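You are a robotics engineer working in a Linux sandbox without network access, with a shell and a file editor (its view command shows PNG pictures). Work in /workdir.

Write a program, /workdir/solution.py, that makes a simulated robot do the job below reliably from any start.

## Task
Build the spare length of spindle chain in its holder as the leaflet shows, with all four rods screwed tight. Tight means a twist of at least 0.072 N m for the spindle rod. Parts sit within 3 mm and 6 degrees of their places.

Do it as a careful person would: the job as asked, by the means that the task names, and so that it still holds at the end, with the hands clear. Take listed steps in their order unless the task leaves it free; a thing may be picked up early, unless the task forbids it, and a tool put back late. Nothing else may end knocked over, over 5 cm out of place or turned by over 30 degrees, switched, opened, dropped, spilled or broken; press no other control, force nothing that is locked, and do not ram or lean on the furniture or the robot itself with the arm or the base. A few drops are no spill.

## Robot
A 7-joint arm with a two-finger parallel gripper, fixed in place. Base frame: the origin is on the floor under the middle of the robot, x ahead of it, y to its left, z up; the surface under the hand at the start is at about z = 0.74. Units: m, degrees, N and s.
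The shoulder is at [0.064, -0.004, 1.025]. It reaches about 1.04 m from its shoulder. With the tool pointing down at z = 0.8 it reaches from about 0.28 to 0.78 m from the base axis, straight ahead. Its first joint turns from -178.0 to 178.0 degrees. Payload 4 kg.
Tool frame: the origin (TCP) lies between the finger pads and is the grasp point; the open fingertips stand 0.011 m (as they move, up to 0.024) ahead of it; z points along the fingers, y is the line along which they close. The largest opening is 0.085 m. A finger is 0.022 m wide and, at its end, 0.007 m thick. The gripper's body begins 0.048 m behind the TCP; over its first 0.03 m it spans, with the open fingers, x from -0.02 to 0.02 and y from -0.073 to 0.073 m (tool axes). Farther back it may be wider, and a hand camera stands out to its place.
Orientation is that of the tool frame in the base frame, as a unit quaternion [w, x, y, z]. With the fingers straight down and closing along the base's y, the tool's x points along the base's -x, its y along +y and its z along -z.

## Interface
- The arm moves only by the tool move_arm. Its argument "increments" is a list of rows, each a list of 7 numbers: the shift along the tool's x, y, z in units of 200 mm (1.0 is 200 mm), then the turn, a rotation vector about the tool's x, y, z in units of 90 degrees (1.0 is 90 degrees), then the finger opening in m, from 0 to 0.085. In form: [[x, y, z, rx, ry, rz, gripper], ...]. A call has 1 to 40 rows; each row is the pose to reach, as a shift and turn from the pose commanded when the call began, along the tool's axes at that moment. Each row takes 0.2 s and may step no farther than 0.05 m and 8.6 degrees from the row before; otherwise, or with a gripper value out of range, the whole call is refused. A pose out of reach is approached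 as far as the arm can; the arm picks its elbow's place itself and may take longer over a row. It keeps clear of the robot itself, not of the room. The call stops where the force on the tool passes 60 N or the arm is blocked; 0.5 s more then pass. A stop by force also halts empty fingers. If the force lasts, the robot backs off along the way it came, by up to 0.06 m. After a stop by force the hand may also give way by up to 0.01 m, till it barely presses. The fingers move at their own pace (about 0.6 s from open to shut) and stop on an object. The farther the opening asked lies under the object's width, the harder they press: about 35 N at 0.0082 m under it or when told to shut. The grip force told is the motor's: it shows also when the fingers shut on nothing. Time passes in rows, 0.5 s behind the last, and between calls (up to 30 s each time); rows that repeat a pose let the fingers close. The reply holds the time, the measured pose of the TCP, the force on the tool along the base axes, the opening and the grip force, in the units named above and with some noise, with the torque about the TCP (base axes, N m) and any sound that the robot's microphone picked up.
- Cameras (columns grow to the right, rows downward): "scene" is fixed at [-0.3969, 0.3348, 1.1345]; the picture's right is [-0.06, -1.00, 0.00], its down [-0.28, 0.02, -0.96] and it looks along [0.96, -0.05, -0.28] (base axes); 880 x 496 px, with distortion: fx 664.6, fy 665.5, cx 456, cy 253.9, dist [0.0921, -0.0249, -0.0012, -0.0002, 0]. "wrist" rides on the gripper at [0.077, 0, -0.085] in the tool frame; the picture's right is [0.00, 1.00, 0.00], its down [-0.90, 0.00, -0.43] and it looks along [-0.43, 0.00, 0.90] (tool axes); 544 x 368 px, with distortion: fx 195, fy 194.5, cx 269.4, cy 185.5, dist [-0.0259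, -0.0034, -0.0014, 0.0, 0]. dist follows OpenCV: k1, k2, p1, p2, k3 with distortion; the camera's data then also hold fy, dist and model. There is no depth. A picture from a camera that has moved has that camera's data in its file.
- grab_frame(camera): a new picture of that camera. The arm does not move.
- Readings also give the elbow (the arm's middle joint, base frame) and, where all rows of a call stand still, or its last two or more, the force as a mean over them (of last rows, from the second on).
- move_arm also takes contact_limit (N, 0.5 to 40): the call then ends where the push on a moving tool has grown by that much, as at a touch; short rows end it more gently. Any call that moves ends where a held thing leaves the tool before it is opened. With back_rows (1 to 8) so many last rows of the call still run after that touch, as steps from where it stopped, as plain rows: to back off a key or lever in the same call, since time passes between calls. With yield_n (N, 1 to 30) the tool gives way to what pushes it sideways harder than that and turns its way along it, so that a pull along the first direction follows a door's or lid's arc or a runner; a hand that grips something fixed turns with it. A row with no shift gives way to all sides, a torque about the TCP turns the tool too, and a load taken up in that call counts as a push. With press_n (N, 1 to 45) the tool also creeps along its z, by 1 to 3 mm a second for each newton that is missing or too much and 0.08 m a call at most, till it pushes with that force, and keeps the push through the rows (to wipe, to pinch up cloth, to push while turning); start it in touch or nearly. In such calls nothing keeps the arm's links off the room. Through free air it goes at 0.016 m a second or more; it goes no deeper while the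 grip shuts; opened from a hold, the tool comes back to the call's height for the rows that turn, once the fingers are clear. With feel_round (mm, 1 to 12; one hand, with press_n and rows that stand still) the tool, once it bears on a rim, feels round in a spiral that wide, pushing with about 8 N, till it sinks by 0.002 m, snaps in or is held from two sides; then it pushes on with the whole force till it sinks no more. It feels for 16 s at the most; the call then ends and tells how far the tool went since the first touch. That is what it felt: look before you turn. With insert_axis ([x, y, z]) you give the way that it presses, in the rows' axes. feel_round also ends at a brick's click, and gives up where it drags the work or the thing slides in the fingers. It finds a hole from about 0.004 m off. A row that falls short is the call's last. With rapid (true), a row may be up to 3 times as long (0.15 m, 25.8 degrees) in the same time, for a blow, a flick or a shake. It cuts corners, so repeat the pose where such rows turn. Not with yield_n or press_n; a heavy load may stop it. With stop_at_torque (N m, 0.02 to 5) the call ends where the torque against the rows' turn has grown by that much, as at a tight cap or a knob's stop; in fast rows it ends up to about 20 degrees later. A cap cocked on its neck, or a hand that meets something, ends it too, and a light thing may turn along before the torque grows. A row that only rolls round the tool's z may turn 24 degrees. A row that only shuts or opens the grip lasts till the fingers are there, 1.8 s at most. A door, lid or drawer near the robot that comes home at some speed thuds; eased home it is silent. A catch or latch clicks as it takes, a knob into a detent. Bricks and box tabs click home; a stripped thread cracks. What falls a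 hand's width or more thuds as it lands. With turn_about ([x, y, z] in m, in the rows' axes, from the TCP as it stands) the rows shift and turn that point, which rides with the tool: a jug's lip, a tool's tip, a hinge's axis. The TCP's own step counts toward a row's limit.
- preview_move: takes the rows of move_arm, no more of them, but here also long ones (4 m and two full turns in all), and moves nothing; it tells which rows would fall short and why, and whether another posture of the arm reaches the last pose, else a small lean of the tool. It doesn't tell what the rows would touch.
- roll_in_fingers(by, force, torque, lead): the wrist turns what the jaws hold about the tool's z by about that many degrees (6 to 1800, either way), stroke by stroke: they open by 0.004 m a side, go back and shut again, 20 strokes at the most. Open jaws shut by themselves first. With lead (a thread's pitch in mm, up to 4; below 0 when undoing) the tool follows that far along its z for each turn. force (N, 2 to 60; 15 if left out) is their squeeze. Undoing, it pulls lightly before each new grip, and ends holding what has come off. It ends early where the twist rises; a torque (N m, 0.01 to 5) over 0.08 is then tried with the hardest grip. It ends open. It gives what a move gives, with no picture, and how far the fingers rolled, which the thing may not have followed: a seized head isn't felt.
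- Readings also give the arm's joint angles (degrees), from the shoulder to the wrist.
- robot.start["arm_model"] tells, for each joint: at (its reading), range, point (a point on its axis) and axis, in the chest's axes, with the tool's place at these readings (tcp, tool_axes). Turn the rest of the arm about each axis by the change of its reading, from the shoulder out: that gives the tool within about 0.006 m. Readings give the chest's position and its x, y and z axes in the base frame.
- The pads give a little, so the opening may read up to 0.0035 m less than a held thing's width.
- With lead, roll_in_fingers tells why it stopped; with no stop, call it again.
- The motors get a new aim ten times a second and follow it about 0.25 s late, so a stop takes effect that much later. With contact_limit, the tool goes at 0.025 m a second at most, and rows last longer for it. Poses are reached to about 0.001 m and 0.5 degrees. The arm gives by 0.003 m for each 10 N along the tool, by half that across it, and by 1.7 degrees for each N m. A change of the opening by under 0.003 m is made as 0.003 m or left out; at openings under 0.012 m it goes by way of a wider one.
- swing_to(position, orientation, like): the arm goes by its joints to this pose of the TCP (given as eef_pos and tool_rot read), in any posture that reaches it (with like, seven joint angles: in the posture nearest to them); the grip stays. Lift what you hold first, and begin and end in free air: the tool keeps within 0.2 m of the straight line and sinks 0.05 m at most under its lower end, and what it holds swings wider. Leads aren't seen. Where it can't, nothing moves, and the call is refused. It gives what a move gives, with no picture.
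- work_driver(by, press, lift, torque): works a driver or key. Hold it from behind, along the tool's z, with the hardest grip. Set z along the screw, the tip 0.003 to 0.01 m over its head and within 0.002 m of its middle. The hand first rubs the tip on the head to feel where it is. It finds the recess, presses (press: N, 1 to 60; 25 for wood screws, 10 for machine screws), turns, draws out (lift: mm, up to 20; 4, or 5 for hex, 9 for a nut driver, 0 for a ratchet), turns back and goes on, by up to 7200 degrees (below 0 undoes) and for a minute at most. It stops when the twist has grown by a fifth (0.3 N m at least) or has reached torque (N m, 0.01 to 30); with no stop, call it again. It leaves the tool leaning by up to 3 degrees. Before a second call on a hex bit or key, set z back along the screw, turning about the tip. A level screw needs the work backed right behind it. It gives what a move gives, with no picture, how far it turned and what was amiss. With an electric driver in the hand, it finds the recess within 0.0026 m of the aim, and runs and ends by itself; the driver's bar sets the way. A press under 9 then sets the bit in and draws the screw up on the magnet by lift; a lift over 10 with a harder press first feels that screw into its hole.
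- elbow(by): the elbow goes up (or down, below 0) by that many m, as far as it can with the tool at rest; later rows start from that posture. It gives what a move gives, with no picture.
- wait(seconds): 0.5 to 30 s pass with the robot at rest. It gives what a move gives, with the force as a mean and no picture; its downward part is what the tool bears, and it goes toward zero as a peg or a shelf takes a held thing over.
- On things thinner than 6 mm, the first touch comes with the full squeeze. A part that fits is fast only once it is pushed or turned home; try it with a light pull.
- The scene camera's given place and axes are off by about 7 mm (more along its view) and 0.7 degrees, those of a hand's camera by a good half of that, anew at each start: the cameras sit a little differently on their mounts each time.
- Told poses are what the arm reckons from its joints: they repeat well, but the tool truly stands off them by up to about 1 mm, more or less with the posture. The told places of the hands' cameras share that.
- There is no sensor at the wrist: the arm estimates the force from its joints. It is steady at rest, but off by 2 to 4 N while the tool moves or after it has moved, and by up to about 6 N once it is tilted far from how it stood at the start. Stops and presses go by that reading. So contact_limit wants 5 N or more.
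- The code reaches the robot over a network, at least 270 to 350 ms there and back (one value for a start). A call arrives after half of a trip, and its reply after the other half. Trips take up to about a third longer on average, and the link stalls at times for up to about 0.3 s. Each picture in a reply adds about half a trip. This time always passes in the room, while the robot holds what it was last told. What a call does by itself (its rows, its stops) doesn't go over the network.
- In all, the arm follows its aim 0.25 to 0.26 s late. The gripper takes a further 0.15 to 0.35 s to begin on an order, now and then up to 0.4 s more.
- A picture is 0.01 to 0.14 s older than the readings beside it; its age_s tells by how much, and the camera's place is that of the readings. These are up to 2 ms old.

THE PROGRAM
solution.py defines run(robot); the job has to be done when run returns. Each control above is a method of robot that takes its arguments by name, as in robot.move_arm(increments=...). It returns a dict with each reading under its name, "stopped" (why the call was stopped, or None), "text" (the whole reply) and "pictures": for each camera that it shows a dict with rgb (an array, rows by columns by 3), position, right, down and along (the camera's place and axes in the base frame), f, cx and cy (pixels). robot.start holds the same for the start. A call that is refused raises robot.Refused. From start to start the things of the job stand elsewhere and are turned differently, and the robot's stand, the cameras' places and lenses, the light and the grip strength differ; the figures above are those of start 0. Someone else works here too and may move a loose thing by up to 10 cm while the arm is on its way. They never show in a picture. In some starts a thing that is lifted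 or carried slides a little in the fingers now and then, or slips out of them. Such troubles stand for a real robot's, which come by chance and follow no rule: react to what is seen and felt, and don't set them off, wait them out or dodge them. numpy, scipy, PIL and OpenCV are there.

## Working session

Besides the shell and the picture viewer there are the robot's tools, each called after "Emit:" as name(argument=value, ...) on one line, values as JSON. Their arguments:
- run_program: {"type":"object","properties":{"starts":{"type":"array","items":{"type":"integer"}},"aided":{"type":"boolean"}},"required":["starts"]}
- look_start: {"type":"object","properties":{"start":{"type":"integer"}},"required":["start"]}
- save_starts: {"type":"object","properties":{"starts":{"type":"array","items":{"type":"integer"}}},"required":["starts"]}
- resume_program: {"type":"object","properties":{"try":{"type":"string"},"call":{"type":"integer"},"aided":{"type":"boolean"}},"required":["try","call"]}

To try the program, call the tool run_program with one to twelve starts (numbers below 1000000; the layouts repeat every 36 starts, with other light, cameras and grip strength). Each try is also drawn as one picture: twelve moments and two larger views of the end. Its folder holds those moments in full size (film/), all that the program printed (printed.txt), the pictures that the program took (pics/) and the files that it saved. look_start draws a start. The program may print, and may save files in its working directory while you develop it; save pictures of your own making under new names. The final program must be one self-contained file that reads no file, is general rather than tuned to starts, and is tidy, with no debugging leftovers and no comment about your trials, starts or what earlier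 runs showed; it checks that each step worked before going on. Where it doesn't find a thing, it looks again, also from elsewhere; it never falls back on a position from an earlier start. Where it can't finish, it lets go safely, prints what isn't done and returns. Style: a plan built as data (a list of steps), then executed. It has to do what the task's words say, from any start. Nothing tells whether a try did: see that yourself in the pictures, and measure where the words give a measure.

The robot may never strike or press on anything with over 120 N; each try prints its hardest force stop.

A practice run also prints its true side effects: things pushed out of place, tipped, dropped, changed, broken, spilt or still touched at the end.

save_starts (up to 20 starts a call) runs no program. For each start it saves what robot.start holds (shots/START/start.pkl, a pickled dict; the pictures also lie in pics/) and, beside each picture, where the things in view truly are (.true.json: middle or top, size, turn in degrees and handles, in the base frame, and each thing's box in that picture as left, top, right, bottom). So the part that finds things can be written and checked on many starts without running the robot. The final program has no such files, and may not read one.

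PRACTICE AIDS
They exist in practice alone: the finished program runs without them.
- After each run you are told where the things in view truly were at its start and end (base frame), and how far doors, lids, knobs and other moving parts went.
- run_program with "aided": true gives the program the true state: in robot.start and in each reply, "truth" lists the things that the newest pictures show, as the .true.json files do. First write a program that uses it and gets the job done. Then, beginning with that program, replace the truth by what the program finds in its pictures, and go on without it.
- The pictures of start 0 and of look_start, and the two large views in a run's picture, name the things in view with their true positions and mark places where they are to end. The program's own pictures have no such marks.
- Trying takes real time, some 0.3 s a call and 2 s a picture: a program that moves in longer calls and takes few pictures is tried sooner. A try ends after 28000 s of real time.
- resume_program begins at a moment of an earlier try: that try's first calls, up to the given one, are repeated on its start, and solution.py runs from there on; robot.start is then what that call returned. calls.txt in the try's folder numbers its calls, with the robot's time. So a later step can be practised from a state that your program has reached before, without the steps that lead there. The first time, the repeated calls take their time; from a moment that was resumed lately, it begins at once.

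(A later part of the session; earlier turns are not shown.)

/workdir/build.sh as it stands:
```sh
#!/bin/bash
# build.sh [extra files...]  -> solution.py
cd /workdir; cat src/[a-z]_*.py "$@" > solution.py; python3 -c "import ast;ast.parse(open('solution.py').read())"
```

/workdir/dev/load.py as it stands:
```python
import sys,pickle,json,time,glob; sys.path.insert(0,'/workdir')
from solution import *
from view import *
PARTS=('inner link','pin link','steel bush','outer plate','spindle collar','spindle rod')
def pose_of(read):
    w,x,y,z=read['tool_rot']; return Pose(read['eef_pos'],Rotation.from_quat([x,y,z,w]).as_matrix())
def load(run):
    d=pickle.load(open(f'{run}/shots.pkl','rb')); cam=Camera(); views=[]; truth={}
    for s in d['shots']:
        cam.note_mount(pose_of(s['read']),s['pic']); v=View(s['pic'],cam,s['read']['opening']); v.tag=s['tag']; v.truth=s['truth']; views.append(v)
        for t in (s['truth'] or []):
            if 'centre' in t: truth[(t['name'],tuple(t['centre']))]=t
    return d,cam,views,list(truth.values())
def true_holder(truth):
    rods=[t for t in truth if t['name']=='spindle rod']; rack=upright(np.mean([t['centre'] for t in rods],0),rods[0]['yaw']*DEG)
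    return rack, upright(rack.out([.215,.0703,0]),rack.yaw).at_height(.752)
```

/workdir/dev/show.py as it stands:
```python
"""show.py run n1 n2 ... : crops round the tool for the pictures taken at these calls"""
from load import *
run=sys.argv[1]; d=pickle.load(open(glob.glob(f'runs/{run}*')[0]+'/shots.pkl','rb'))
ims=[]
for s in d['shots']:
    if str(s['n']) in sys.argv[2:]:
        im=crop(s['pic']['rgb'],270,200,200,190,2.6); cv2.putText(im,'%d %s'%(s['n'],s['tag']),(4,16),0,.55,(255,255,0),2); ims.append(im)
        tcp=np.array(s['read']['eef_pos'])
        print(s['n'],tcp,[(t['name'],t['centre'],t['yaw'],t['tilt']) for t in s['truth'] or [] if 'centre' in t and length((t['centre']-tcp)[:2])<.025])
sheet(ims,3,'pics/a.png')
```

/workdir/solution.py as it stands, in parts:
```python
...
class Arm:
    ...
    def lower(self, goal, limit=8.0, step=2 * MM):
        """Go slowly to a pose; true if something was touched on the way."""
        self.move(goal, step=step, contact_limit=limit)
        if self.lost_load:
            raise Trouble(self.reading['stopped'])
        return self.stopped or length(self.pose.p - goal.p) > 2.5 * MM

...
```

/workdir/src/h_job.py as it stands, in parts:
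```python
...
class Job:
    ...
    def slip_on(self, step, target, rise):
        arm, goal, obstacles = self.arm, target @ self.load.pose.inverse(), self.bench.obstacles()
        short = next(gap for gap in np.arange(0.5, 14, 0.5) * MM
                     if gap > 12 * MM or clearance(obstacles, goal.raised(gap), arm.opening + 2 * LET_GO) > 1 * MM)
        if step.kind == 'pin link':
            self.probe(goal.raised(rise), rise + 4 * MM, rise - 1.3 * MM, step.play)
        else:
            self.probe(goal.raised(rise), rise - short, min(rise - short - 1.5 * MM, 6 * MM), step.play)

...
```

```bash
cd /workdir; for r in 016_start6 016_start2; do echo == $r; grep -v '^\s*$' runs/$r/printed.txt | grep -E 'STEP|probe|confirm|load|!' | head -n 48 | cut -c1-110; done
```

```text
== 016_start6
 29 STEP pin link at -35 mm
  38 load [-0.3 -0.1 0.0|0.0 0.0 0.2] 0.9157
  41 load [-0.4 -0.0 0.1|0.0 0.7 -0.3] 0.98
  43 probe 0 0 True [-0.3 -0.2 0.6|0.5 0.2 -0.0]
  47 probe 0.78 0 True [-0.1 0.8 3.2|-0.1 0.0 -0.2]
  51 probe 0.39 0.6755 True [0.4 0.6 3.4|-0.1 -0.5 0.2]
  56 probe -0.39 0.6755 True [-0.5 -0.4 5.5|0.1 0.3 -0.0]
  60 confirm [-0.0 0.2 0.0|0.0 0.0 0.2] 0.734
 60 STEP pin link at +35 mm
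  68 load [-1.1 -0.5 -0.0|-0.0 0.0 -1.1] 0.8201
  71 load [-0.2 0.2 0.0|0.1 1.0 0.5] 1
  76 probe 0 0 True [-0.4 -0.5 3.4|0.4 0.1 -0.1]
  83 probe 0.78 0 True [-0.6 1.5 0.4|-0.0 -0.0 0.3]
  88 probe 0.39 0.6755 True [0.2 0.6 0.4|0.1 -0.4 -0.2]
  94 probe -0.39 0.6755 True [0.0 -0.4 -0.6|-0.1 0.2 -0.2]
  101 probe -0.78 9.552e-17 False [-0.1 -0.4 3.9|0.3 0.1 0.1]
  105 confirm [-1.2 -0.3 0.0|0.0 0.0 0.8] 0.6858
 105 STEP inner link at +0 mm
  112 load [-0.8 -0.1 0.0|0.0 -0.0 -0.0] 0.7538
  115 load [-0.0 -0.3 -0.0|-0.4 0.3 0.8] 0.8534
  117 probe 0 0 False [0.5 -0.3 24.2|0.1 -0.2 -0.1]
  121 confirm [-0.7 0.4 0.0|0.0 0.0 0.4] 0.5048
 121 STEP steel bush at -52.5 mm
  130 load [-0.5 -0.3 -0.0|-0.0 0.0 0.0] 1
  133 load [0.5 0.0 -0.0|0.1 -0.5 0.0] 0.8776
  138 probe 0 0 True [0.5 -0.5 0.6|0.1 0.2 -0.1]
  144 probe 1.56 0 False [0.0 -0.6 27.0|-0.2 -0.2 -0.1]
  148 confirm [0.1 1.1 0.0|0.0 0.0 -0.0] 0.599
 148 STEP steel bush at +52.5 mm
  157 load [-1.6 -0.1 -0.0|0.0 -0.0 0.0] 0.9706
  160 load [-1.0 -0.2 -0.0|-0.0 0.6 -0.0] 0.5771
  165 probe 0 0 False [0.6 -0.1 27.8|0.1 0.0 0.0]
  169 confirm [-0.6 -0.5 0.0|0.0 0.0 -0.0] 0.6118
 169 STEP outer plate at -35 mm
  178 load [-0.4 -0.2 -0.0|0.0 -0.0 -1.0] 0.7301
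  181 load [-0.4 -0.0 0.1|0.0 1.2 0.0] 0.9149
  183 probe 0 0 True [1.2 0.3 0.3|0.1 0.1 -0.2]
  190 probe 1.56 0 False [-0.1 0.8 5.8|0.1 0.1 -0.3]
  194 confirm [0.3 0.3 0.0|0.0 0.0 -0.2] 0.7131
 194 STEP outer plate at +35 mm
  201 load [-0.8 -0.2 0.0|0.0 0.0 -0.5] 0.6792
  204 load [-0.4 -0.0 0.1|-0.0 0.8 -0.1] 0.9112
  209 probe 0 0 True [0.7 -0.0 0.1|-0.1 0.3 0.1]
  216 probe 1.56 0 False [-0.6 1.7 5.8|0.3 -0.2 0.1]
  220 confirm [0.9 0.3 0.0|0.0 0.0 -0.2] 0.6868
 220 STEP spindle rod at -52.5 mm
  231 load [0.0 -0.3 0.0|0.0 -0.4 0.0] 0.7812
  234 load [0.0 -0.2 0.0|-0.0 -0.4 0.0] 0.7536
== 016_start2
 30 STEP pin link at -35 mm
  36 load [-0.2 0.1 0.0|-0.0 0.0 0.2] 0.4771
  39 load [1.2 0.1 0.1|0.0 0.9 0.1] 0.9615
  44 probe 0 0 True [-0.2 -0.6 5.2|-0.3 -0.0 0.3]
  48 confirm [0.7 0.2 0.0|0.0 0.0 -0.0] 0.7072
 48 STEP pin link at +35 mm
  54 load [-0.0 0.6 0.0|0.0 -0.0 0.2] 0.5438
  57 load [1.3 -0.0 0.2|0.0 0.6 -0.1] 0.9385
  59 probe 0 0 True [-0.5 0.7 5.2|0.0 0.1 -0.1]
  63 confirm [0.1 0.2 0.0|0.0 0.0 0.1] 0.7959
 63 STEP inner link at +0 mm
  72 load [-0.4 0.0 0.0|0.0 0.0 -0.5] 0.8719
  75 load [-0.1 0.0 -0.0|-0.1 0.4 0.6] 0.7823
  80 probe 0 0 False [8.8 -0.4 25.9|0.3 0.2 -0.2]
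  84 confirm [-0.4 -0.4 0.0|0.0 0.0 -0.1] 0.7776
 84 STEP steel bush at -52.5 mm
  93 load [-0.3 0.2 0.0|-0.0 0.0 0.0] 1
  96 load [-0.2 -0.0 0.0|0.0 0.5 -0.0] 0.9857
  101 probe 0 0 False [0.1 0.2 27.6|-0.4 0.3 -0.0]
  105 confirm [0.4 0.5 0.0|0.0 0.0 0.0] 0.9706
 105 STEP steel bush at +52.5 mm
  114 load [-0.2 0.1 0.0|0.0 0.0 0.0] 0.9861
  117 load [1.0 -0.3 0.0|-0.1 -0.1 -0.0] 0.5158
  122 probe 0 0 False [0.2 -0.2 26.3|-0.1 -0.2 0.1]
  126 confirm [-0.6 0.9 0.0|0.0 0.0 0.0] 0.4895
 126 STEP outer plate at -35 mm
  132 load [-0.4 0.3 0.0|0.0 -0.0 -0.3] 0.6632
  135 load [-0.2 -0.1 0.1|-0.0 1.1 0.7] 0.9016
  140 probe 0 0 True [1.1 0.5 0.1|0.3 0.2 0.2]
  146 probe 1.56 0 True [0.9 1.2 0.3|0.1 -0.2 -0.4]
  151 probe 0.78 1.351 True [1.6 0.0 0.4|-0.3 -0.2 0.1]
  158 probe -0.78 1.351 True [1.7 -0.3 0.3|0.2 -0.0 0.1]
  165 probe -1.56 1.91e-16 False [0.2 -1.4 6.1|-0.3 0.1 -0.0]
  169 confirm [-0.8 0.4 0.0|0.0 0.0 0.2] 0.6799
 169 STEP outer plate at +35 mm
  178 load [0.1 0.0 0.0|-0.0 -0.0 -0.9] 0.6923
  181 load [-0.3 0.1 0.1|0.0 1.1 0.1] 0.8565
  186 probe 0 0 True [1.0 0.0 0.0|-0.5 0.5 0.2]
  193 probe 1.56 0 False [0.7 1.2 6.4|0.4 -0.4 0.1]
  197 confirm [0.5 -0.3 0.0|0.0 0.0 -0.4] 0.731
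 197 STEP spindle rod at -52.5 mm
  207 load [0.1 -0.1 -0.0|0.0 -0.2 0.0] 0.7668
  210 load [0.1 -0.0 -0.0|-0.1 0.0 -0.0] 0.7254
  216 probe 0 0 True [0.2 -0.9 2.0|-0.2 0.2 -0.0]
  234 confirm [-0.4 -0.5 0.0|0.0 0.0 -0.0] 0.6957
 234 STEP spindle rod at -17.5 mm
  245 load [0.2 0.0 0.0|-0.0 0.1 0.0] 0.7526
  248 load [0.1 -0.1 0.0|-0.0 -0.3 0.0] 0.7295
```

```bash
cd /workdir/dev; python3 show.py 016_start6 41 44 48 58 77 84 89 102 110 | cut -c1-200
```

```text
41 [0.5511 0.3454 0.803 ] [('pin link', [0.552, 0.347, 0.786], 135.0, 0)]
44 [0.5507 0.3461 0.7888] [('pin link', [0.552, 0.347, 0.772], 135.0, 1)]
48 [0.5515 0.3455 0.7862] [('pin link', [0.552, 0.347, 0.77], 135.0, 1)]
77 [0.6005 0.2969 0.786 ] [('pin link', [0.601, 0.298, 0.77], 135.0, 1)]
84 [0.6018 0.2954 0.789 ] [('pin link', [0.602, 0.296, 0.773], 134.0, 1)]
89 [0.6017 0.2966 0.789 ] [('pin link', [0.602, 0.297, 0.773], 135.0, 2)]
102 [0.6008 0.297  0.7855] [('pin link', [0.601, 0.298, 0.77], 135.0, 2)]
```

View /workdir/pics/a.png

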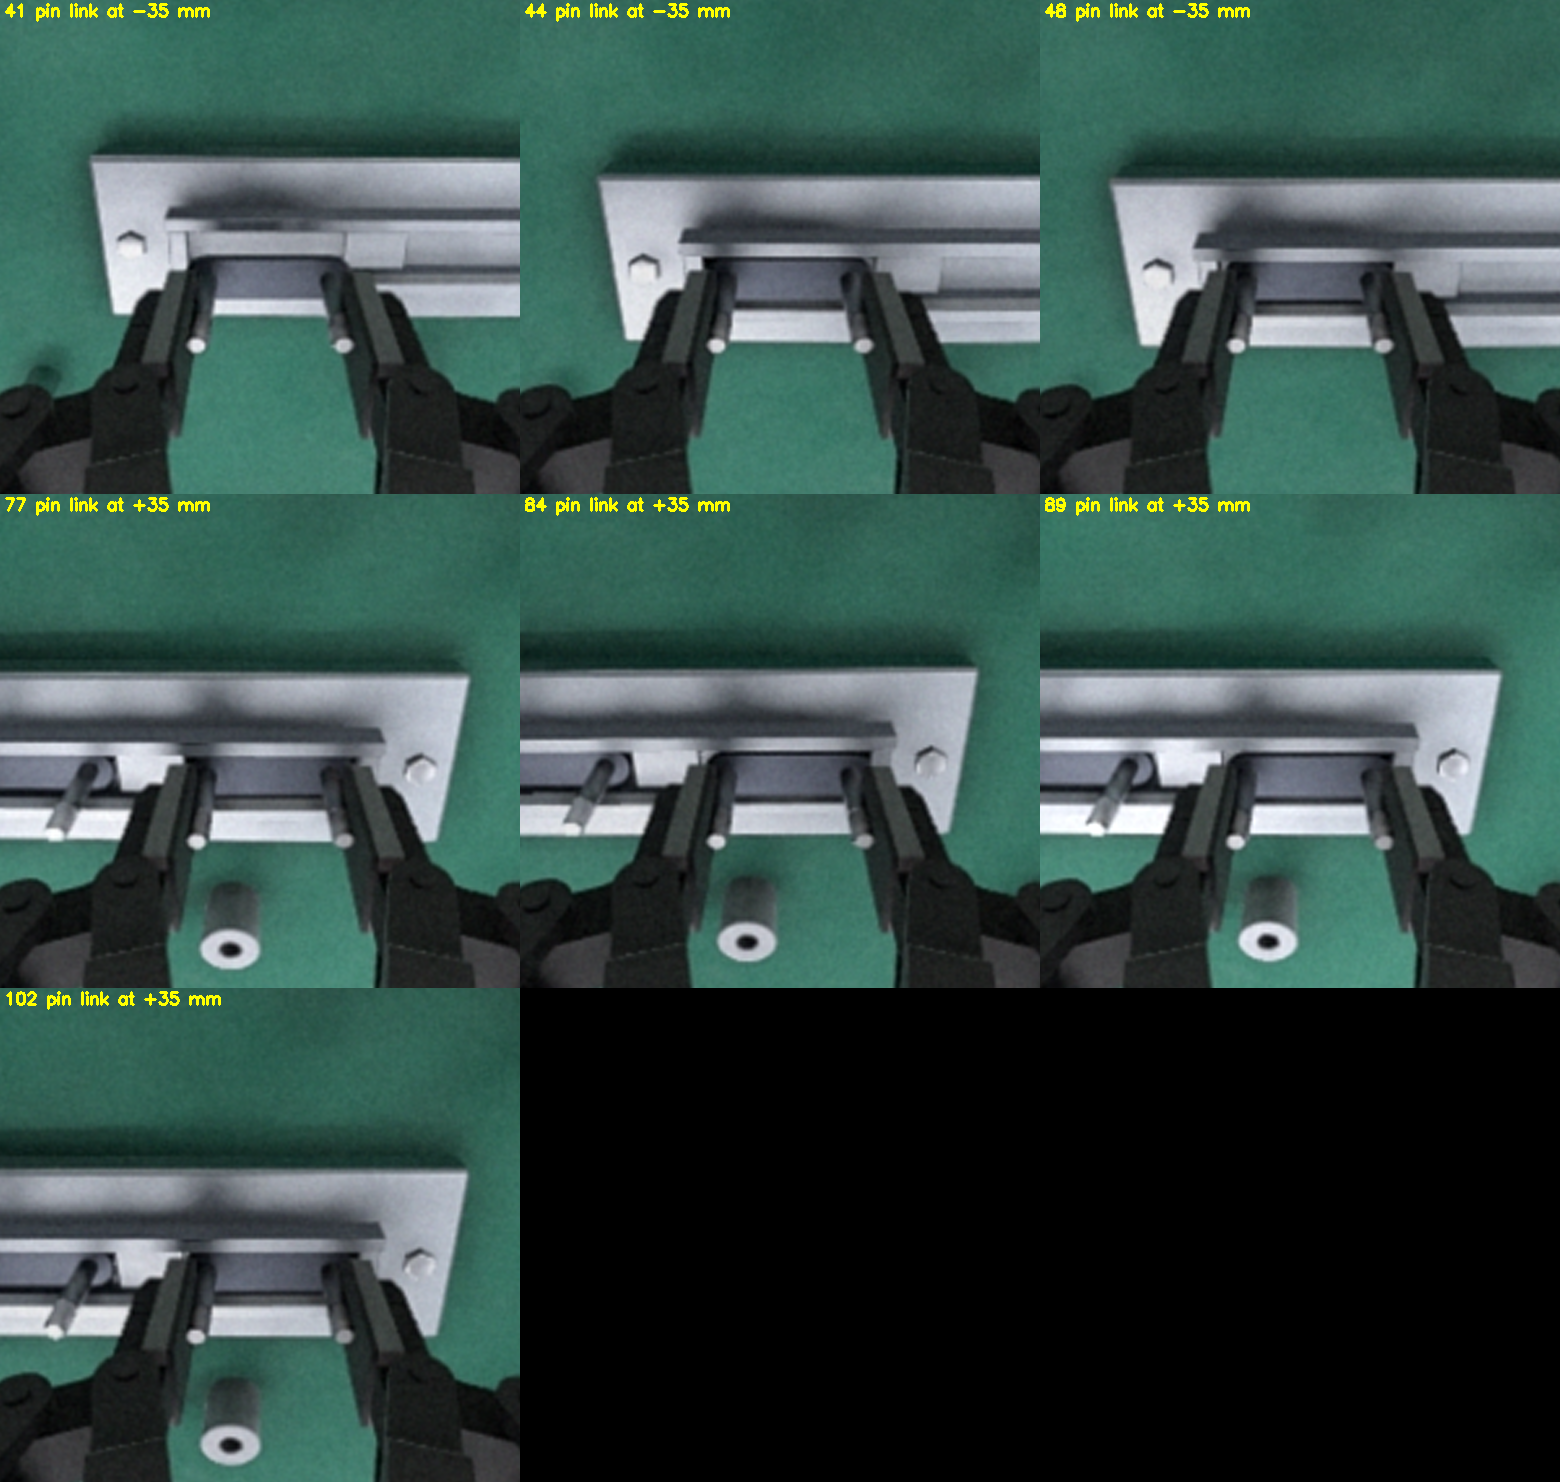

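```bash
cd /workdir; sed -i 's/rise + 4 \* MM, rise - 1.3 \* MM, step.play/rise + 5 * MM, rise - 0.5 * MM, step.play/' src/h_job.py
./build.sh exp/log.py; grep -n "rise - 0.5" solution.py
```

```text
1207:            self.probe(goal.raised(rise), rise + 5 * MM, rise - 0.5 * MM, step.play)
```

Emit:
run_program(starts=[4,7,9,11,12,14,16,18,19,20], aided=true)

```text
start 4: the program ran to its end; ended at 1343 s after 409 calls; force stops 0; side effects: ch collar is still touched; picture: runs/017_start4/film.png
truly, at the start (base frame, m): inner link middle [0.325, 0.556, 0.748], turned 91.0 degrees; pin link middle [0.342, 0.266, 0.755], turned 177.0 degrees; steel bush middle [0.314, 0.383, 0.748], turned 27.0 degrees; outer plate middle [0.472, 0.43, 0.754], turned -90.0 degrees; pin link middle [0.465, 0.516, 0.755], turned 154.0 degrees; steel bush middle [0.541, 0.259, 0.748], turned 165.0 degrees; outer plate middle [0.508, 0.429, 0.754], turned -85.0 degrees; spindle collar middle [0.482, 0.274, 0.751], turned 87.0 degrees; spindle collar middle [0.283, 0.112, 0.751], turned -30.0 degrees; spindle collar middle [0.631, -0.003, 0.751], turned 175.0 degrees; spindle collar middle [0.391, 0.228, 0.751], turned 153.0 degrees; spindle rod middle [0.505, 0.127, 0.811], turned 90.0 degrees; spindle rod middle [0.505, 0.079, 0.811], turned 90.0 degrees; spindle rod middle [0.505, 0.031, 0.811], turned 90.0 degrees; spindle rod middle [0.505, -0.017, 0.811], turned 90.0 degrees; leaflet middle [0.745, 0.314, 0.873], turned -83.0 degrees
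truly, at the end (base frame, m): inner link middle [0.435, 0.27, 0.763], turned 91.0 degrees; pin link middle [0.435, 0.305, 0.767], turned 89.0 degrees; steel bush middle [0.435, 0.218, 0.763], turned 59.0 degrees; outer plate middle [0.434, 0.305, 0.773], turned -91.0 degrees; pin link middle [0.435, 0.235, 0.767], turned 89.0 degrees; steel bush middle [0.434, 0.323, 0.763], turned -125.0 degrees; outer plate middle [0.435, 0.235, 0.773], turned -91.0 degrees; spindle collar middle [0.435, 0.253, 0.886], turned 176.0 degrees; spindle collar middle [0.434, 0.323, 0.886], turned -152.0 degrees; spindle collar middle [0.434, 0.288, 0.886], turned -95.0 degrees; spindle collar middle [0.41, 0.214, 0.933], turned -56.0 degrees; spindle rod middle [0.435, 0.323, 0.841], turned 66.0 degrees; spindle rod middle [0.434, 0.288, 0.841], turned 70.0 degrees; spindle rod middle [0.435, 0.253, 0.841], turned 92.0 degrees; spindle rod middle [0.434, 0.218, 0.841], turned 75.0 degrees; leaflet middle [0.745, 0.314, 0.873], turned -83.0 degrees
truly, parts that move: brown mailer left inner wall turns from 90 (shut) to 0 (open) degrees: 0 at the start, 0 to 0 on the way, 0 at the end
spindle collar at +52.5 mm: the arm did not get where it was sent
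GAVE UP 
done 14

start 7: the program ran to its end; ended at 1307 s after 411 calls; force stops 0; side effects: none; picture: runs/017_start7/film.png
truly, at the start (base frame, m): inner link middle [0.284, 0.451, 0.748], turned 114.0 degrees; pin link middle [0.424, 0.327, 0.755], turned -11.0 degrees; steel bush middle [0.146, 0.468, 0.748], turned -162.0 degrees; outer plate middle [0.351, 0.536, 0.754], turned -44.0 degrees; pin link middle [0.372, 0.208, 0.755], turned 58.0 degrees; steel bush middle [0.346, 0.638, 0.748], turned 81.0 degrees; outer plate middle [0.377, 0.561, 0.754], turned -40.0 degrees; spindle collar middle [0.533, 0.436, 0.751], turned -30.0 degrees; spindle collar middle [0.654, 0.083, 0.751], turned 58.0 degrees; spindle collar middle [0.202, 0.351, 0.751], turned -111.0 degrees; spindle collar middle [0.517, 0.019, 0.751], turned -45.0 degrees; spindle rod middle [0.585, 0.341, 0.811], turned 135.0 degrees; spindle rod middle [0.619, 0.307, 0.811], turned 135.0 degrees; spindle rod middle [0.653, 0.273, 0.811], turned 135.0 degrees; spindle rod middle [0.687, 0.239, 0.811], turned 135.0 degrees
truly, at the end (base frame, m): inner link middle [0.435, 0.393, 0.763], turned 136.0 degrees; steel bush middle [0.471, 0.355, 0.763], turned 75.0 degrees; outer plate middle [0.41, 0.417, 0.773], turned -46.0 degrees; steel bush middle [0.397, 0.431, 0.763], turned 156.0 degrees; outer plate middle [0.459, 0.368, 0.773], turned -47.0 degrees; spindle collar middle [0.397, 0.43, 0.886], turned 62.0 degrees; spindle collar middle [0.447, 0.38, 0.886], turned -2.0 degrees; spindle collar middle [0.422, 0.405, 0.886], turned -36.0 degrees; spindle collar middle [0.472, 0.355, 0.886], turned -135.0 degrees; spindle rod middle [0.397, 0.43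, 0.841], turned 146.0 degrees; spindle rod middle [0.422, 0.405, 0.841], turned 145.0 degrees; spindle rod middle [0.447, 0.381, 0.841], turned 146.0 degrees; spindle rod middle [0.472, 0.355, 0.841], turned 161.0 degrees; leaflet middle [0.702, 0.546, 0.873], turned -50.0 degrees; sample cover middle [0.767, 0.131, 0.755], turned 45.0 degrees
truly, parts that move: brown mailer left inner wall turns from 90 (shut) to 0 (open) degrees: 0 at the start, 0 to 0 on the way, 0 at the end
 
done 15

start 9: the program ran to its end; ended at 238 s after 164 calls; force stops 0; side effects: ch link is still touched; picture: runs/017_start9/film.png
truly, at the start (base frame, m): inner link middle [0.265, 0.386, 0.748], turned -2.0 degrees; pin link middle [0.216, 0.455, 0.755], turned -96.0 degrees; steel bush middle [0.408, 0.3, 0.748], turned 10.0 degrees; outer plate middle [0.351, 0.531, 0.754], turned -50.0 degrees; pin link middle [0.381, 0.728, 0.755], turned -25.0 degrees; steel bush middle [0.298, 0.444, 0.748], turned -68.0 degrees; outer plate middle [0.381, 0.562, 0.754], turned -48.0 degrees; spindle collar middle [0.703, 0.19, 0.751], turned -162.0 degrees; spindle collar middle [0.345, 0.423, 0.751], turned -147.0 degrees; spindle collar middle [0.455, 0.288, 0.751], turned 73.0 degrees; spindle collar middle [0.374, 0.27, 0.751], turned 67.0 degrees; spindle rod middle [0.585, 0.341, 0.811], turned 135.0 degrees; spindle rod middle [0.619, 0.307, 0.811], turned 135.0 degrees; spindle rod middle [0.653, 0.273, 0.811], turned 135.0 degrees; spindle rod middle [0.687, 0.239, 0.811], turned 135.0 degrees; sample cover middle [0.767, 0.131, 0.755], turned 45.0 degrees
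truly, at the end (base frame, m): inner link middle [0.265, 0.386, 0.748], turned -2.0 degrees; pin link middle [0.411, 0.417, 0.767], turned -46.0 degrees; steel bush middle [0.408, 0.3, 0.748], turned 10.0 degrees; outer plate middle [0.351, 0.531, 0.754], turned -50.0 degrees; pin link middle [0.46, 0.366, 0.777], turned -45.0 degrees; steel bush middle [0.298, 0.444, 0.748], turned -68.0 degrees; outer plate middle [0.381, 0.562, 0.754], turned -48.0 degrees; spindle collar middle [0.703, 0.19, 0.751], turned -162.0 degrees; spindle collar middle [0.345, 0.423, 0.751], turned -147.0 degrees; spindle collar middle [0.455, 0.288, 0.751], turned 73.0 degrees; spindle collar middle [0.374, 0.27, 0.751], turned 67.0 degrees; spindle rod middle [0.585, 0.341, 0.811], turned 135.0 degrees; spindle rod middle [0.619, 0.307, 0.811], turned 135.0 degrees; spindle rod middle [0.653, 0.273, 0.811], turned 135.0 degrees; spindle rod middle [0.687, 0.239, 0.811], turned 135.0 degrees; leaflet middle [0.71, 0.531, 0.873], turned -34.0 degrees
pin link at +35 mm: the pin link did not go in
GAVE UP 
done 1

start 11: the program ran to its end; ended at 1480 s after 538 calls; force stops 0; side effects: none; picture: runs/017_start11/film.png
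truly, at the start (base frame, m): inner link middle [0.451, 0.237, 0.748], turned -63.0 degrees; pin link middle [0.365, 0.651, 0.755], turned 87.0 degrees; steel bush middle [0.295, 0.379, 0.748], turned 124.0 degrees; outer plate middle [0.348, 0.461, 0.754], turned -45.0 degrees; pin link middle [0.28, 0.433, 0.755], turned 58.0 degrees; steel bush middle [0.299, 0.185, 0.748], turned 153.0 degrees; outer plate middle [0.38, 0.488, 0.754], turned -43.0 degrees; spindle collar middle [0.315, 0.318, 0.751], turned 122.0 degrees; spindle collar middle [0.568, 0.002, 0.751], turned 69.0 degrees; spindle collar middle [0.598, 0.332, 0.751], turned 102.0 degrees; spindle collar middle [0.745, 0.262, 0.751], turned -55.0 degrees; spindle rod middle [0.585, 0.27, 0.811], turned 135.0 degrees; spindle rod middle [0.619, 0.236, 0.811], turned 135.0 degrees; spindle rod middle [0.653, 0.202, 0.811], turned 135.0 degrees; spindle rod middle [0.687, 0.168, 0.811], turned 135.0 degrees; good cover middle [0.071, 0.82, 0.863], turned -72.0 degrees
truly, at the end (base frame, m): inner link middle [0.435, 0.321, 0.763], turned -44.0 degrees; pin link middle [0.46, 0.297, 0.767], turned 134.0 degrees; steel bush middle [0.397, 0.359, 0.763], turned -168.0 degrees; outer plate middle [0.41, 0.346, 0.773], turned -46.0 degrees; pin link middle [0.41, 0.346, 0.767], turned -45.0 degrees; steel bush middle [0.472, 0.284, 0.763], turned 63.0 degrees; outer plate middle [0.46, 0.296, 0.773], turned -46.0 degrees; spindle collar middle [0.398, 0.358, 0.886], turned -177.0 degrees; spindle collar middle [0.448, 0.309, 0.886], turned -156.0 degrees; spindle collar middle [0.422, 0.333, 0.886], turned -156.0 degrees; spindle collar middle [0.473, 0.284, 0.886], turned -114.0 degrees; spindle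 rod middle [0.398, 0.358, 0.841], turned 142.0 degrees; spindle rod middle [0.422, 0.333, 0.841], turned 146.0 degrees; spindle rod middle [0.448, 0.309, 0.841], turned 143.0 degrees; spindle rod middle [0.472, 0.284, 0.841], turned 155.0 degrees; leaflet middle [0.638, 0.508, 0.873], turned -40.0 degrees
truly, parts that move: brown mailer left inner wall turns from 90 (shut) to 0 (open) degrees: 0 at the start, 0 to 0 on the way, 0 at the end
 
done 15

start 12: the program ran to its end; ended at 3212 s after 1526 calls; force stops 0; side effects: none; picture: runs/017_start12/film.png
truly, at the start (base frame, m): inner link middle [0.442, 0.412, 0.748], turned -39.0 degrees; pin link middle [0.212, 0.368, 0.755], turned -57.0 degrees; steel bush middle [0.206, 0.468, 0.748], turned -63.0 degrees; outer plate middle [0.285, 0.542, 0.754], turned -45.0 degrees; pin link middle [0.392, 0.499, 0.755], turned -57.0 degrees; steel bush middle [0.328, 0.723, 0.748], turned 20.0 degrees; outer plate middle [0.31, 0.564, 0.754], turned -45.0 degrees; spindle collar middle [0.251, 0.488, 0.751], turned -4.0 degrees; spindle collar middle [0.68, 0.242, 0.751], turned 66.0 degrees; spindle collar middle [0.469, 0.289, 0.751], turned 69.0 degrees; spindle collar middle [0.589, 0.362, 0.751], turned -8.0 degrees; spindle rod middle [0.515, 0.341, 0.811], turned 135.0 degrees; spindle rod middle [0.549, 0.307, 0.811], turned 135.0 degrees; spindle rod middle [0.583, 0.273, 0.811], turned 135.0 degrees; spindle rod middle [0.617, 0.239, 0.811], turned 135.0 degrees; brown mailer left inner wall middle [0.671, -0.013, 0.741], turned to 0.0 degrees (shut 90.0, open 0.0)
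truly, at the end (base frame, m): inner link middle [0.442, 0.412, 0.748], turned -39.0 degrees; pin link middle [0.212, 0.368, 0.755], turned -57.0 degrees; steel bush middle [0.206, 0.468, 0.748], turned -63.0 degrees; outer plate middle [0.285, 0.542, 0.754], turned -45.0 degrees; pin link middle [0.392, 0.499, 0.755], turned -57.0 degrees; steel bush middle [0.328, 0.723, 0.748], turned 20.0 degrees; outer plate middle [0.31, 0.564, 0.754], turned -45.0 degrees; spindle collar middle [0.251, 0.488, 0.751], turned -4.0 degrees; spindle collar middle [0.68, 0.242, 0.751], turned 66.0 degrees; spindle collar middle [0.469, 0.289, 0.751], turned 69.0 degrees; spindle collar middle [0.589, 0.362, 0.751], turned -8.0 degrees; spindle rod middle [0.515, 0.341, 0.811], turned 135.0 degrees; spindle rod middle [0.549, 0.307, 0.811], turned 135.0 degrees; spindle rod middle [0.583, 0.273, 0.811], turned 135.0 degrees; spindle rod middle [0.617, 0.239, 0.811], turned 135.0 degrees; sample cover middle [0.697, 0.131, 0.755], turned 45.0 degrees
truly, parts that move: brown mailer left inner wall turns from 90 (shut) to 0 (open) degrees: 0 at the start, 0 to 0 on the way, 0 at the end

outer plate at -35 mm: the arm did not get where it was sent
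outer plate at -35 mm: the arm did not get where it was sent
outer plate at -35 mm: the arm did not get where it was sent
outer plate at +35 mm: the arm did not get where it was sent
outer plate at +35 mm: the arm did not get where it was sent
outer plate at +35 mm: the arm did not get where it was sent
outer plate at +35 mm: the arm did not get where it was sent
spindle rod at -52.5 mm: the arm did not get where it was sent
spindle rod at -52.5 mm: the arm did not get where it was sent
spindle rod at -52.5 mm: the arm did not get where it was sent
spindle rod at -52.5 mm: the arm did not get where it was sent
spindle rod at -17.5 mm: the arm did not get where it was sent
spindle rod at -17.5 mm: the arm did not get where it was sent
spindle rod at -17.5 mm: the arm did not get where it was sent
spindle rod at -17.5 mm: the arm did not get where it was sent
spindle rod at +17.5 mm: the arm did not get where it was sent
spindle rod at +17.5 mm: the arm did not get where it was sent
spindle rod at +17.5 mm: the arm did not get where it was sent
spindle rod at +17.5 mm: the arm did not get where it was sent
spindle rod at +52.5 mm: the arm did not get where it was sent
spindle rod at +52.5 mm: the arm did not get where it was sent
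spindle rod at +52.5 mm: the arm did not get where it was sent
spindle rod at +52.5 mm: the arm did not get where it was sent
spindle collar at -52.5 mm: the arm did not get where it was sent
spindle collar at -52.5 mm: the arm did not get where it was sent
spindle collar at -52.5 mm: the arm did not get where it was sent
spindle collar at -52.5 mm: the arm did not get where it was sent
spindle collar at -17.5 mm: the arm did not get where it was sent
spindle collar at -17.5 mm: the arm did not get where it was sent
spindle collar at -17.5 mm: the arm did not get where it was sent
spindle collar at -17.5 mm: the arm did not get where it was sent
spindle collar at +17.5 mm: the arm did not get where it was sent
spindle collar at +17.5 mm: the arm did not get where it was sent
spindle collar at +17.5 mm: the arm did not get where it was sent
spindle collar at +17.5 mm: the arm did not get where it was sent
spindle collar at +52.5 mm: the arm did not get where it was sent
spindle collar at +52.5 mm: the arm did not get where it was sent
spindle collar at +52.5 mm: the arm did not get where it was sent
spindle collar at +52.5 mm: the arm did not get where it was sent 
done 0

start 14: the program ran to its end; ended at 1360 s after 425 calls; force stops 0; side effects: none; picture: runs/017_start14/film.png
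truly, at the start (base frame, m): inner link middle [0.466, 0.612, 0.748], turned 39.0 degrees; pin link middle [0.278, 0.747, 0.755], turned 170.0 degrees; steel bush middle [0.107, 0.549, 0.748], turned -116.0 degrees; outer plate middle [0.347, 0.607, 0.754], turned -44.0 degrees; pin link middle [0.246, 0.374, 0.755], turned -81.0 degrees; steel bush middle [0.342, 0.492, 0.748], turned -156.0 degrees; outer plate middle [0.38, 0.635, 0.754], turned -45.0 degrees; spindle collar middle [0.618, 0.25, 0.751], turned -121.0 degrees; spindle collar middle [0.546, 0.246, 0.751], turned 25.0 degrees; spindle collar middle [0.351, 0.37, 0.751], turned 50.0 degrees; spindle collar middle [0.386, 0.436, 0.751], turned 67.0 degrees; spindle rod middle [0.585, 0.412, 0.811], turned 135.0 degrees; spindle rod middle [0.619, 0.378, 0.811], turned 135.0 degrees; spindle rod middle [0.653, 0.344, 0.811], turned 135.0 degrees; spindle rod middle [0.687, 0.31, 0.811], turned 135.0 degrees
truly, at the end (base frame, m): inner link middle [0.435, 0.463, 0.763], turned 136.0 degrees; steel bush middle [0.472, 0.426, 0.763], turned -110.0 degrees; outer plate middle [0.41, 0.488, 0.773], turned -45.0 degrees; steel bush middle [0.397, 0.5, 0.763], turned -59.0 degrees; outer plate middle [0.459, 0.439, 0.773], turned -46.0 degrees; spindle collar middle [0.447, 0.451, 0.886], turned -17.0 degrees; spindle collar middle [0.422, 0.476, 0.886], turned 131.0 degrees; spindle collar middle [0.397, 0.5, 0.886], turned 140.0 degrees; spindle collar middle [0.472, 0.427, 0.886], turned 157.0 degrees; spindle rod middle [0.397, 0.501, 0.841], turned 125.0 degrees; spindle rod middle [0.422, 0.476, 0.841], turned 146.0 degrees; spindle rod middle [0.447, 0.451, 0.841], turned 142.0 degrees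; spindle rod middle [0.472, 0.426, 0.841], turned 144.0 degrees; leaflet middle [0.661, 0.676, 0.873], turned -38.0 degrees; sample cover middle [0.767, 0.202, 0.755], turned 45.0 degrees
spindle rod at +17.5 mm: there is no clear way 
done 15

start 16: the program ran to its end; ended at 1957 s after 742 calls; force stops 0; side effects: none; picture: runs/017_start16/film.png
truly, at the start (base frame, m): inner link middle [0.497, 0.308, 0.748], turned 158.0 degrees; pin link middle [0.426, 0.59, 0.755], turned 118.0 degrees; steel bush middle [0.541, 0.222, 0.748], turned 117.0 degrees; outer plate middle [0.463, 0.505, 0.754], turned -43.0 degrees; pin link middle [0.387, 0.323, 0.755], turned -63.0 degrees; steel bush middle [0.499, 0.237, 0.748], turned -32.0 degrees; outer plate middle [0.486, 0.529, 0.754], turned -45.0 degrees; spindle collar middle [0.863, 0.211, 0.751], turned -123.0 degrees; spindle collar middle [0.47, 0.371, 0.751], turned 83.0 degrees; spindle collar middle [0.574, 0.261, 0.751], turned 39.0 degrees; spindle collar middle [0.571, 0.406, 0.751], turned -176.0 degrees; spindle rod middle [0.692, 0.305, 0.811], turned 135.0 degrees; spindle rod middle [0.725, 0.272, 0.811], turned 135.0 degrees; spindle rod middle [0.759, 0.238, 0.811], turned 135.0 degrees; spindle rod middle [0.793, 0.204, 0.811], turned 135.0 degrees
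truly, at the end (base frame, m): inner link middle [0.541, 0.357, 0.763], turned 136.0 degrees; pin link middle [0.565, 0.332, 0.767], turned 135.0 degrees; steel bush middle [0.578, 0.32, 0.763], turned 76.0 degrees; outer plate middle [0.516, 0.382, 0.773], turned -44.0 degrees; pin link middle [0.516, 0.382, 0.767], turned -45.0 degrees; steel bush middle [0.504, 0.395, 0.763], turned -146.0 degrees; outer plate middle [0.565, 0.332, 0.773], turned -45.0 degrees; spindle collar middle [0.863, 0.211, 0.751], turned -123.0 degrees; spindle collar middle [0.47, 0.371, 0.751], turned 83.0 degrees; spindle collar middle [0.574, 0.261, 0.751], turned 39.0 degrees; spindle collar middle [0.571, 0.406, 0.751], turned -176.0 degrees; spindle rod middle [0.503, 0.395, 0.841], turned 144.0 degrees; spindle rod middle [0.528, 0.37, 0.841], turned 162.0 degrees; spindle rod middle [0.553, 0.345, 0.841], turned 168.0 degrees; spindle rod middle [0.578, 0.32, 0.841], turned 166.0 degrees; sample cover middle [0.873, 0.095, 0.755], turned 45.0 degrees
truly, parts that move: brown mailer left inner wall turns from 90 (shut) to 0 (open) degrees: 0 at the start, 0 to 0 on the way, 0 at the end
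spindle collar at -52.5 mm: there is no clear way
spindle collar at -52.5 mm: there is no clear way
spindle collar at -52.5 mm: there is no clear way
spindle collar at -52.5 mm: there is no clear way
spindle collar at -17.5 mm: there is no clear way
spindle collar at -17.5 mm: there is no clear way
spindle collar at -17.5 mm: there is no clear way
spindle collar at -17.5 mm: there is no clear way
spindle collar at +17.5 mm: there is no clear way
spindle collar at +17.5 mm: there is no clear way
spindle collar at +17.5 mm: there is no clear way
spindle collar at +17.5 mm: there is no clear way
spindle collar at +52.5 mm: there is no clear way
spindle collar at +52.5 mm: there is no clear way
spindle collar at +52.5 mm: there is no clear way
spindle collar at +52.5 mm: there is no clear way 
done 11

start 18: the program ran to its end; ended at 653 s after 337 calls; force stops 0; side effects: ch rod is still touched; picture: runs/017_start18/film.png
truly, at the start (base frame, m): inner link middle [0.463, 0.307, 0.748], turned -132.0 degrees; pin link middle [0.542, 0.526, 0.755], turned 86.0 degrees; steel bush middle [0.417, 0.396, 0.748], turned 13.0 degrees; outer plate middle [0.383, 0.567, 0.754], turned -45.0 degrees; pin link middle [0.206, 0.527, 0.755], turned 12.0 degrees; steel bush middle [0.25, 0.417, 0.748], turned 104.0 degrees; outer plate middle [0.41, 0.592, 0.754], turned -41.0 degrees; spindle collar middle [0.81, 0.245, 0.751], turned -34.0 degrees; spindle collar middle [0.396, 0.495, 0.751], turned -67.0 degrees; spindle collar middle [0.386, 0.428, 0.751], turned 154.0 degrees; spindle collar middle [0.498, 0.562, 0.751], turned 135.0 degrees; spindle rod middle [0.621, 0.376, 0.811], turned 135.0 degrees; spindle rod middle [0.655, 0.342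, 0.811], turned 135.0 degrees; spindle rod middle [0.689, 0.308, 0.811], turned 135.0 degrees; spindle rod middle [0.723, 0.274, 0.811], turned 135.0 degrees
truly, at the end (base frame, m): inner link middle [0.469, 0.428, 0.763], turned -45.0 degrees; pin link middle [0.542, 0.526, 0.755], turned 86.0 degrees; steel bush middle [0.436, 0.463, 0.76], turned 112.0 degrees; outer plate middle [0.446, 0.453, 0.772], turned -45.0 degrees; pin link middle [0.206, 0.527, 0.755], turned 12.0 degrees; steel bush middle [0.499, 0.401, 0.758], turned 41.0 degrees; outer plate middle [0.502, 0.4, 0.767], turned -46.0 degrees; spindle collar middle [0.81, 0.245, 0.751], turned -34.0 degrees; spindle collar middle [0.396, 0.495, 0.751], turned -67.0 degrees; spindle collar middle [0.386, 0.428, 0.751], turned 154.0 degrees; spindle collar middle [0.498, 0.562, 0.751], turned 135.0 degrees; spindle rod middle [0.431, 0.463, 0.842], turned 150.0 degrees; spindle rod middle [0.655, 0.342, 0.811], turned 135.0 degrees; spindle rod middle [0.689, 0.308, 0.811], turned 135.0 degrees; spindle rod middle [0.723, 0.274, 0.811], turned 135.0 degrees; leaflet middle [0.703, 0.605, 0.873], turned -53.0 degrees
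truly, parts that move: brown mailer left inner wall turns from 90 (shut) to 0 (open) degrees: 0 at the start, 0 to 0 on the way, 0 at the end
pin link at -35 mm: there is no clear way
pin link at -35 mm: there is no clear way
pin link at -35 mm: there is no clear way
pin link at -35 mm: there is no clear way
pin link at +35 mm: there is no clear way
pin link at +35 mm: there is no clear way
pin link at +35 mm: there is no clear way
pin link at +35 mm: there is no clear way
spindle rod at -52.5 mm: the rod missed its pin
GAVE UP 
done 5

start 19: the program ran to its end; ended at 247 s after 180 calls; force stops 0; side effects: ch link is still touched; picture: runs/017_start19/film.png
truly, at the start (base frame, m): inner link middle [0.322, 0.402, 0.748], turned -31.0 degrees; pin link middle [0.337, 0.504, 0.755], turned -151.0 degrees; steel bush middle [0.268, 0.393, 0.748], turned -110.0 degrees; outer plate middle [0.454, 0.496, 0.754], turned -45.0 degrees; pin link middle [0.202, 0.414, 0.755], turned -81.0 degrees; steel bush middle [0.348, 0.562, 0.748], turned -137.0 degrees; outer plate middle [0.486, 0.529, 0.754], turned -45.0 degrees; spindle collar middle [0.688, 0.086, 0.751], turned -2.0 degrees; spindle collar middle [0.772, 0.364, 0.751], turned 165.0 degrees; spindle collar middle [0.598, 0.404, 0.751], turned -44.0 degrees; spindle collar middle [0.59, 0.244, 0.751], turned 104.0 degrees; spindle rod middle [0.692, 0.305, 0.811], turned 135.0 degrees; spindle rod middle [0.725, 0.272, 0.811], turned 135.0 degrees; spindle rod middle [0.759, 0.238, 0.811], turned 135.0 degrees; spindle rod middle [0.793, 0.204, 0.811], turned 135.0 degrees
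truly, at the end (base frame, m): inner link middle [0.322, 0.402, 0.748], turned -31.0 degrees; pin link middle [0.517, 0.382, 0.767], turned 135.0 degrees; steel bush middle [0.268, 0.393, 0.748], turned -110.0 degrees; outer plate middle [0.454, 0.496, 0.754], turned -45.0 degrees; pin link middle [0.565, 0.331, 0.776], turned 135.0 degrees; steel bush middle [0.348, 0.562, 0.748], turned -137.0 degrees; outer plate middle [0.486, 0.529, 0.754], turned -45.0 degrees; spindle collar middle [0.688, 0.086, 0.751], turned -2.0 degrees; spindle collar middle [0.772, 0.364, 0.751], turned 165.0 degrees; spindle collar middle [0.598, 0.404, 0.751], turned -44.0 degrees; spindle collar middle [0.59, 0.244, 0.751], turned 104.0 degrees; spindle rod middle [0.692, 0.305, 0.811], turned 135.0 degrees; spindle rod middle [0.725, 0.272, 0.811], turned 135.0 degrees; spindle rod middle [0.759, 0.238, 0.811], turned 135.0 degrees; leaflet middle [0.758, 0.583, 0.873], turned -44.0 degrees; sample cover middle [0.873, 0.095, 0.755], turned 45.0 degrees
pin link at +35 mm: the pin link did not go in
GAVE UP 
done 1

start 20: the program ran to its end; ended at 1320 s after 422 calls; force stops 0; side effects: none; picture: runs/017_start20/film.png
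truly, at the start (base frame, m): inner link middle [0.233, 0.326, 0.748], turned 165.0 degrees; pin link middle [0.132, 0.419, 0.755], turned 82.0 degrees; steel bush middle [0.293, 0.355, 0.748], turned -167.0 degrees; outer plate middle [0.289, 0.541, 0.754], turned -39.0 degrees; pin link middle [0.393, 0.563, 0.755], turned 141.0 degrees; steel bush middle [0.183, 0.49, 0.748], turned -2.0 degrees; outer plate middle [0.31, 0.564, 0.754], turned -45.0 degrees; spindle collar middle [0.52, 0.442, 0.751], turned 94.0 degrees; spindle collar middle [0.444, 0.066, 0.751], turned -20.0 degrees; spindle collar middle [0.241, 0.445, 0.751], turned -7.0 degrees; spindle collar middle [0.314, 0.314, 0.751], turned -86.0 degrees; spindle rod middle [0.515, 0.341, 0.811], turned 135.0 degrees; spindle rod middle [0.549, 0.307, 0.811], turned 135.0 degrees; spindle rod middle [0.583, 0.273, 0.811], turned 135.0 degrees; spindle rod middle [0.617, 0.239, 0.811], turned 135.0 degrees
truly, at the end (base frame, m): inner link middle [0.364, 0.392, 0.763], turned -44.0 degrees; pin link middle [0.389, 0.368, 0.767], turned 136.0 degrees; steel bush middle [0.327, 0.429, 0.763], turned -107.0 degrees; outer plate middle [0.339, 0.416, 0.773], turned -45.0 degrees; pin link middle [0.339, 0.417, 0.767], turned 135.0 degrees; steel bush middle [0.402, 0.356, 0.763], turned 98.0 degrees; outer plate middle [0.389, 0.368, 0.773], turned -44.0 degrees; spindle collar middle [0.377, 0.379, 0.886], turned -131.0 degrees; spindle collar middle [0.401, 0.355, 0.886], turned 101.0 degrees; spindle collar middle [0.352, 0.404, 0.886], turned 83.0 degrees; spindle collar middle [0.327, 0.429, 0.886], turned 64.0 degrees; spindle rod middle [0.327, 0.429, 0.841], turned 143.0 degrees; spindle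 rod middle [0.351, 0.404, 0.841], turned 143.0 degrees; spindle rod middle [0.377, 0.38, 0.841], turned 143.0 degrees; spindle rod middle [0.402, 0.355, 0.841], turned 144.0 degrees; leaflet middle [0.649, 0.525, 0.873], turned -43.0 degrees
truly, parts that move: brown mailer left inner wall turns from 90 (shut) to 0 (open) degrees: 0 at the start, 0 to 0 on the way, 0 at the end
 
done 15
```

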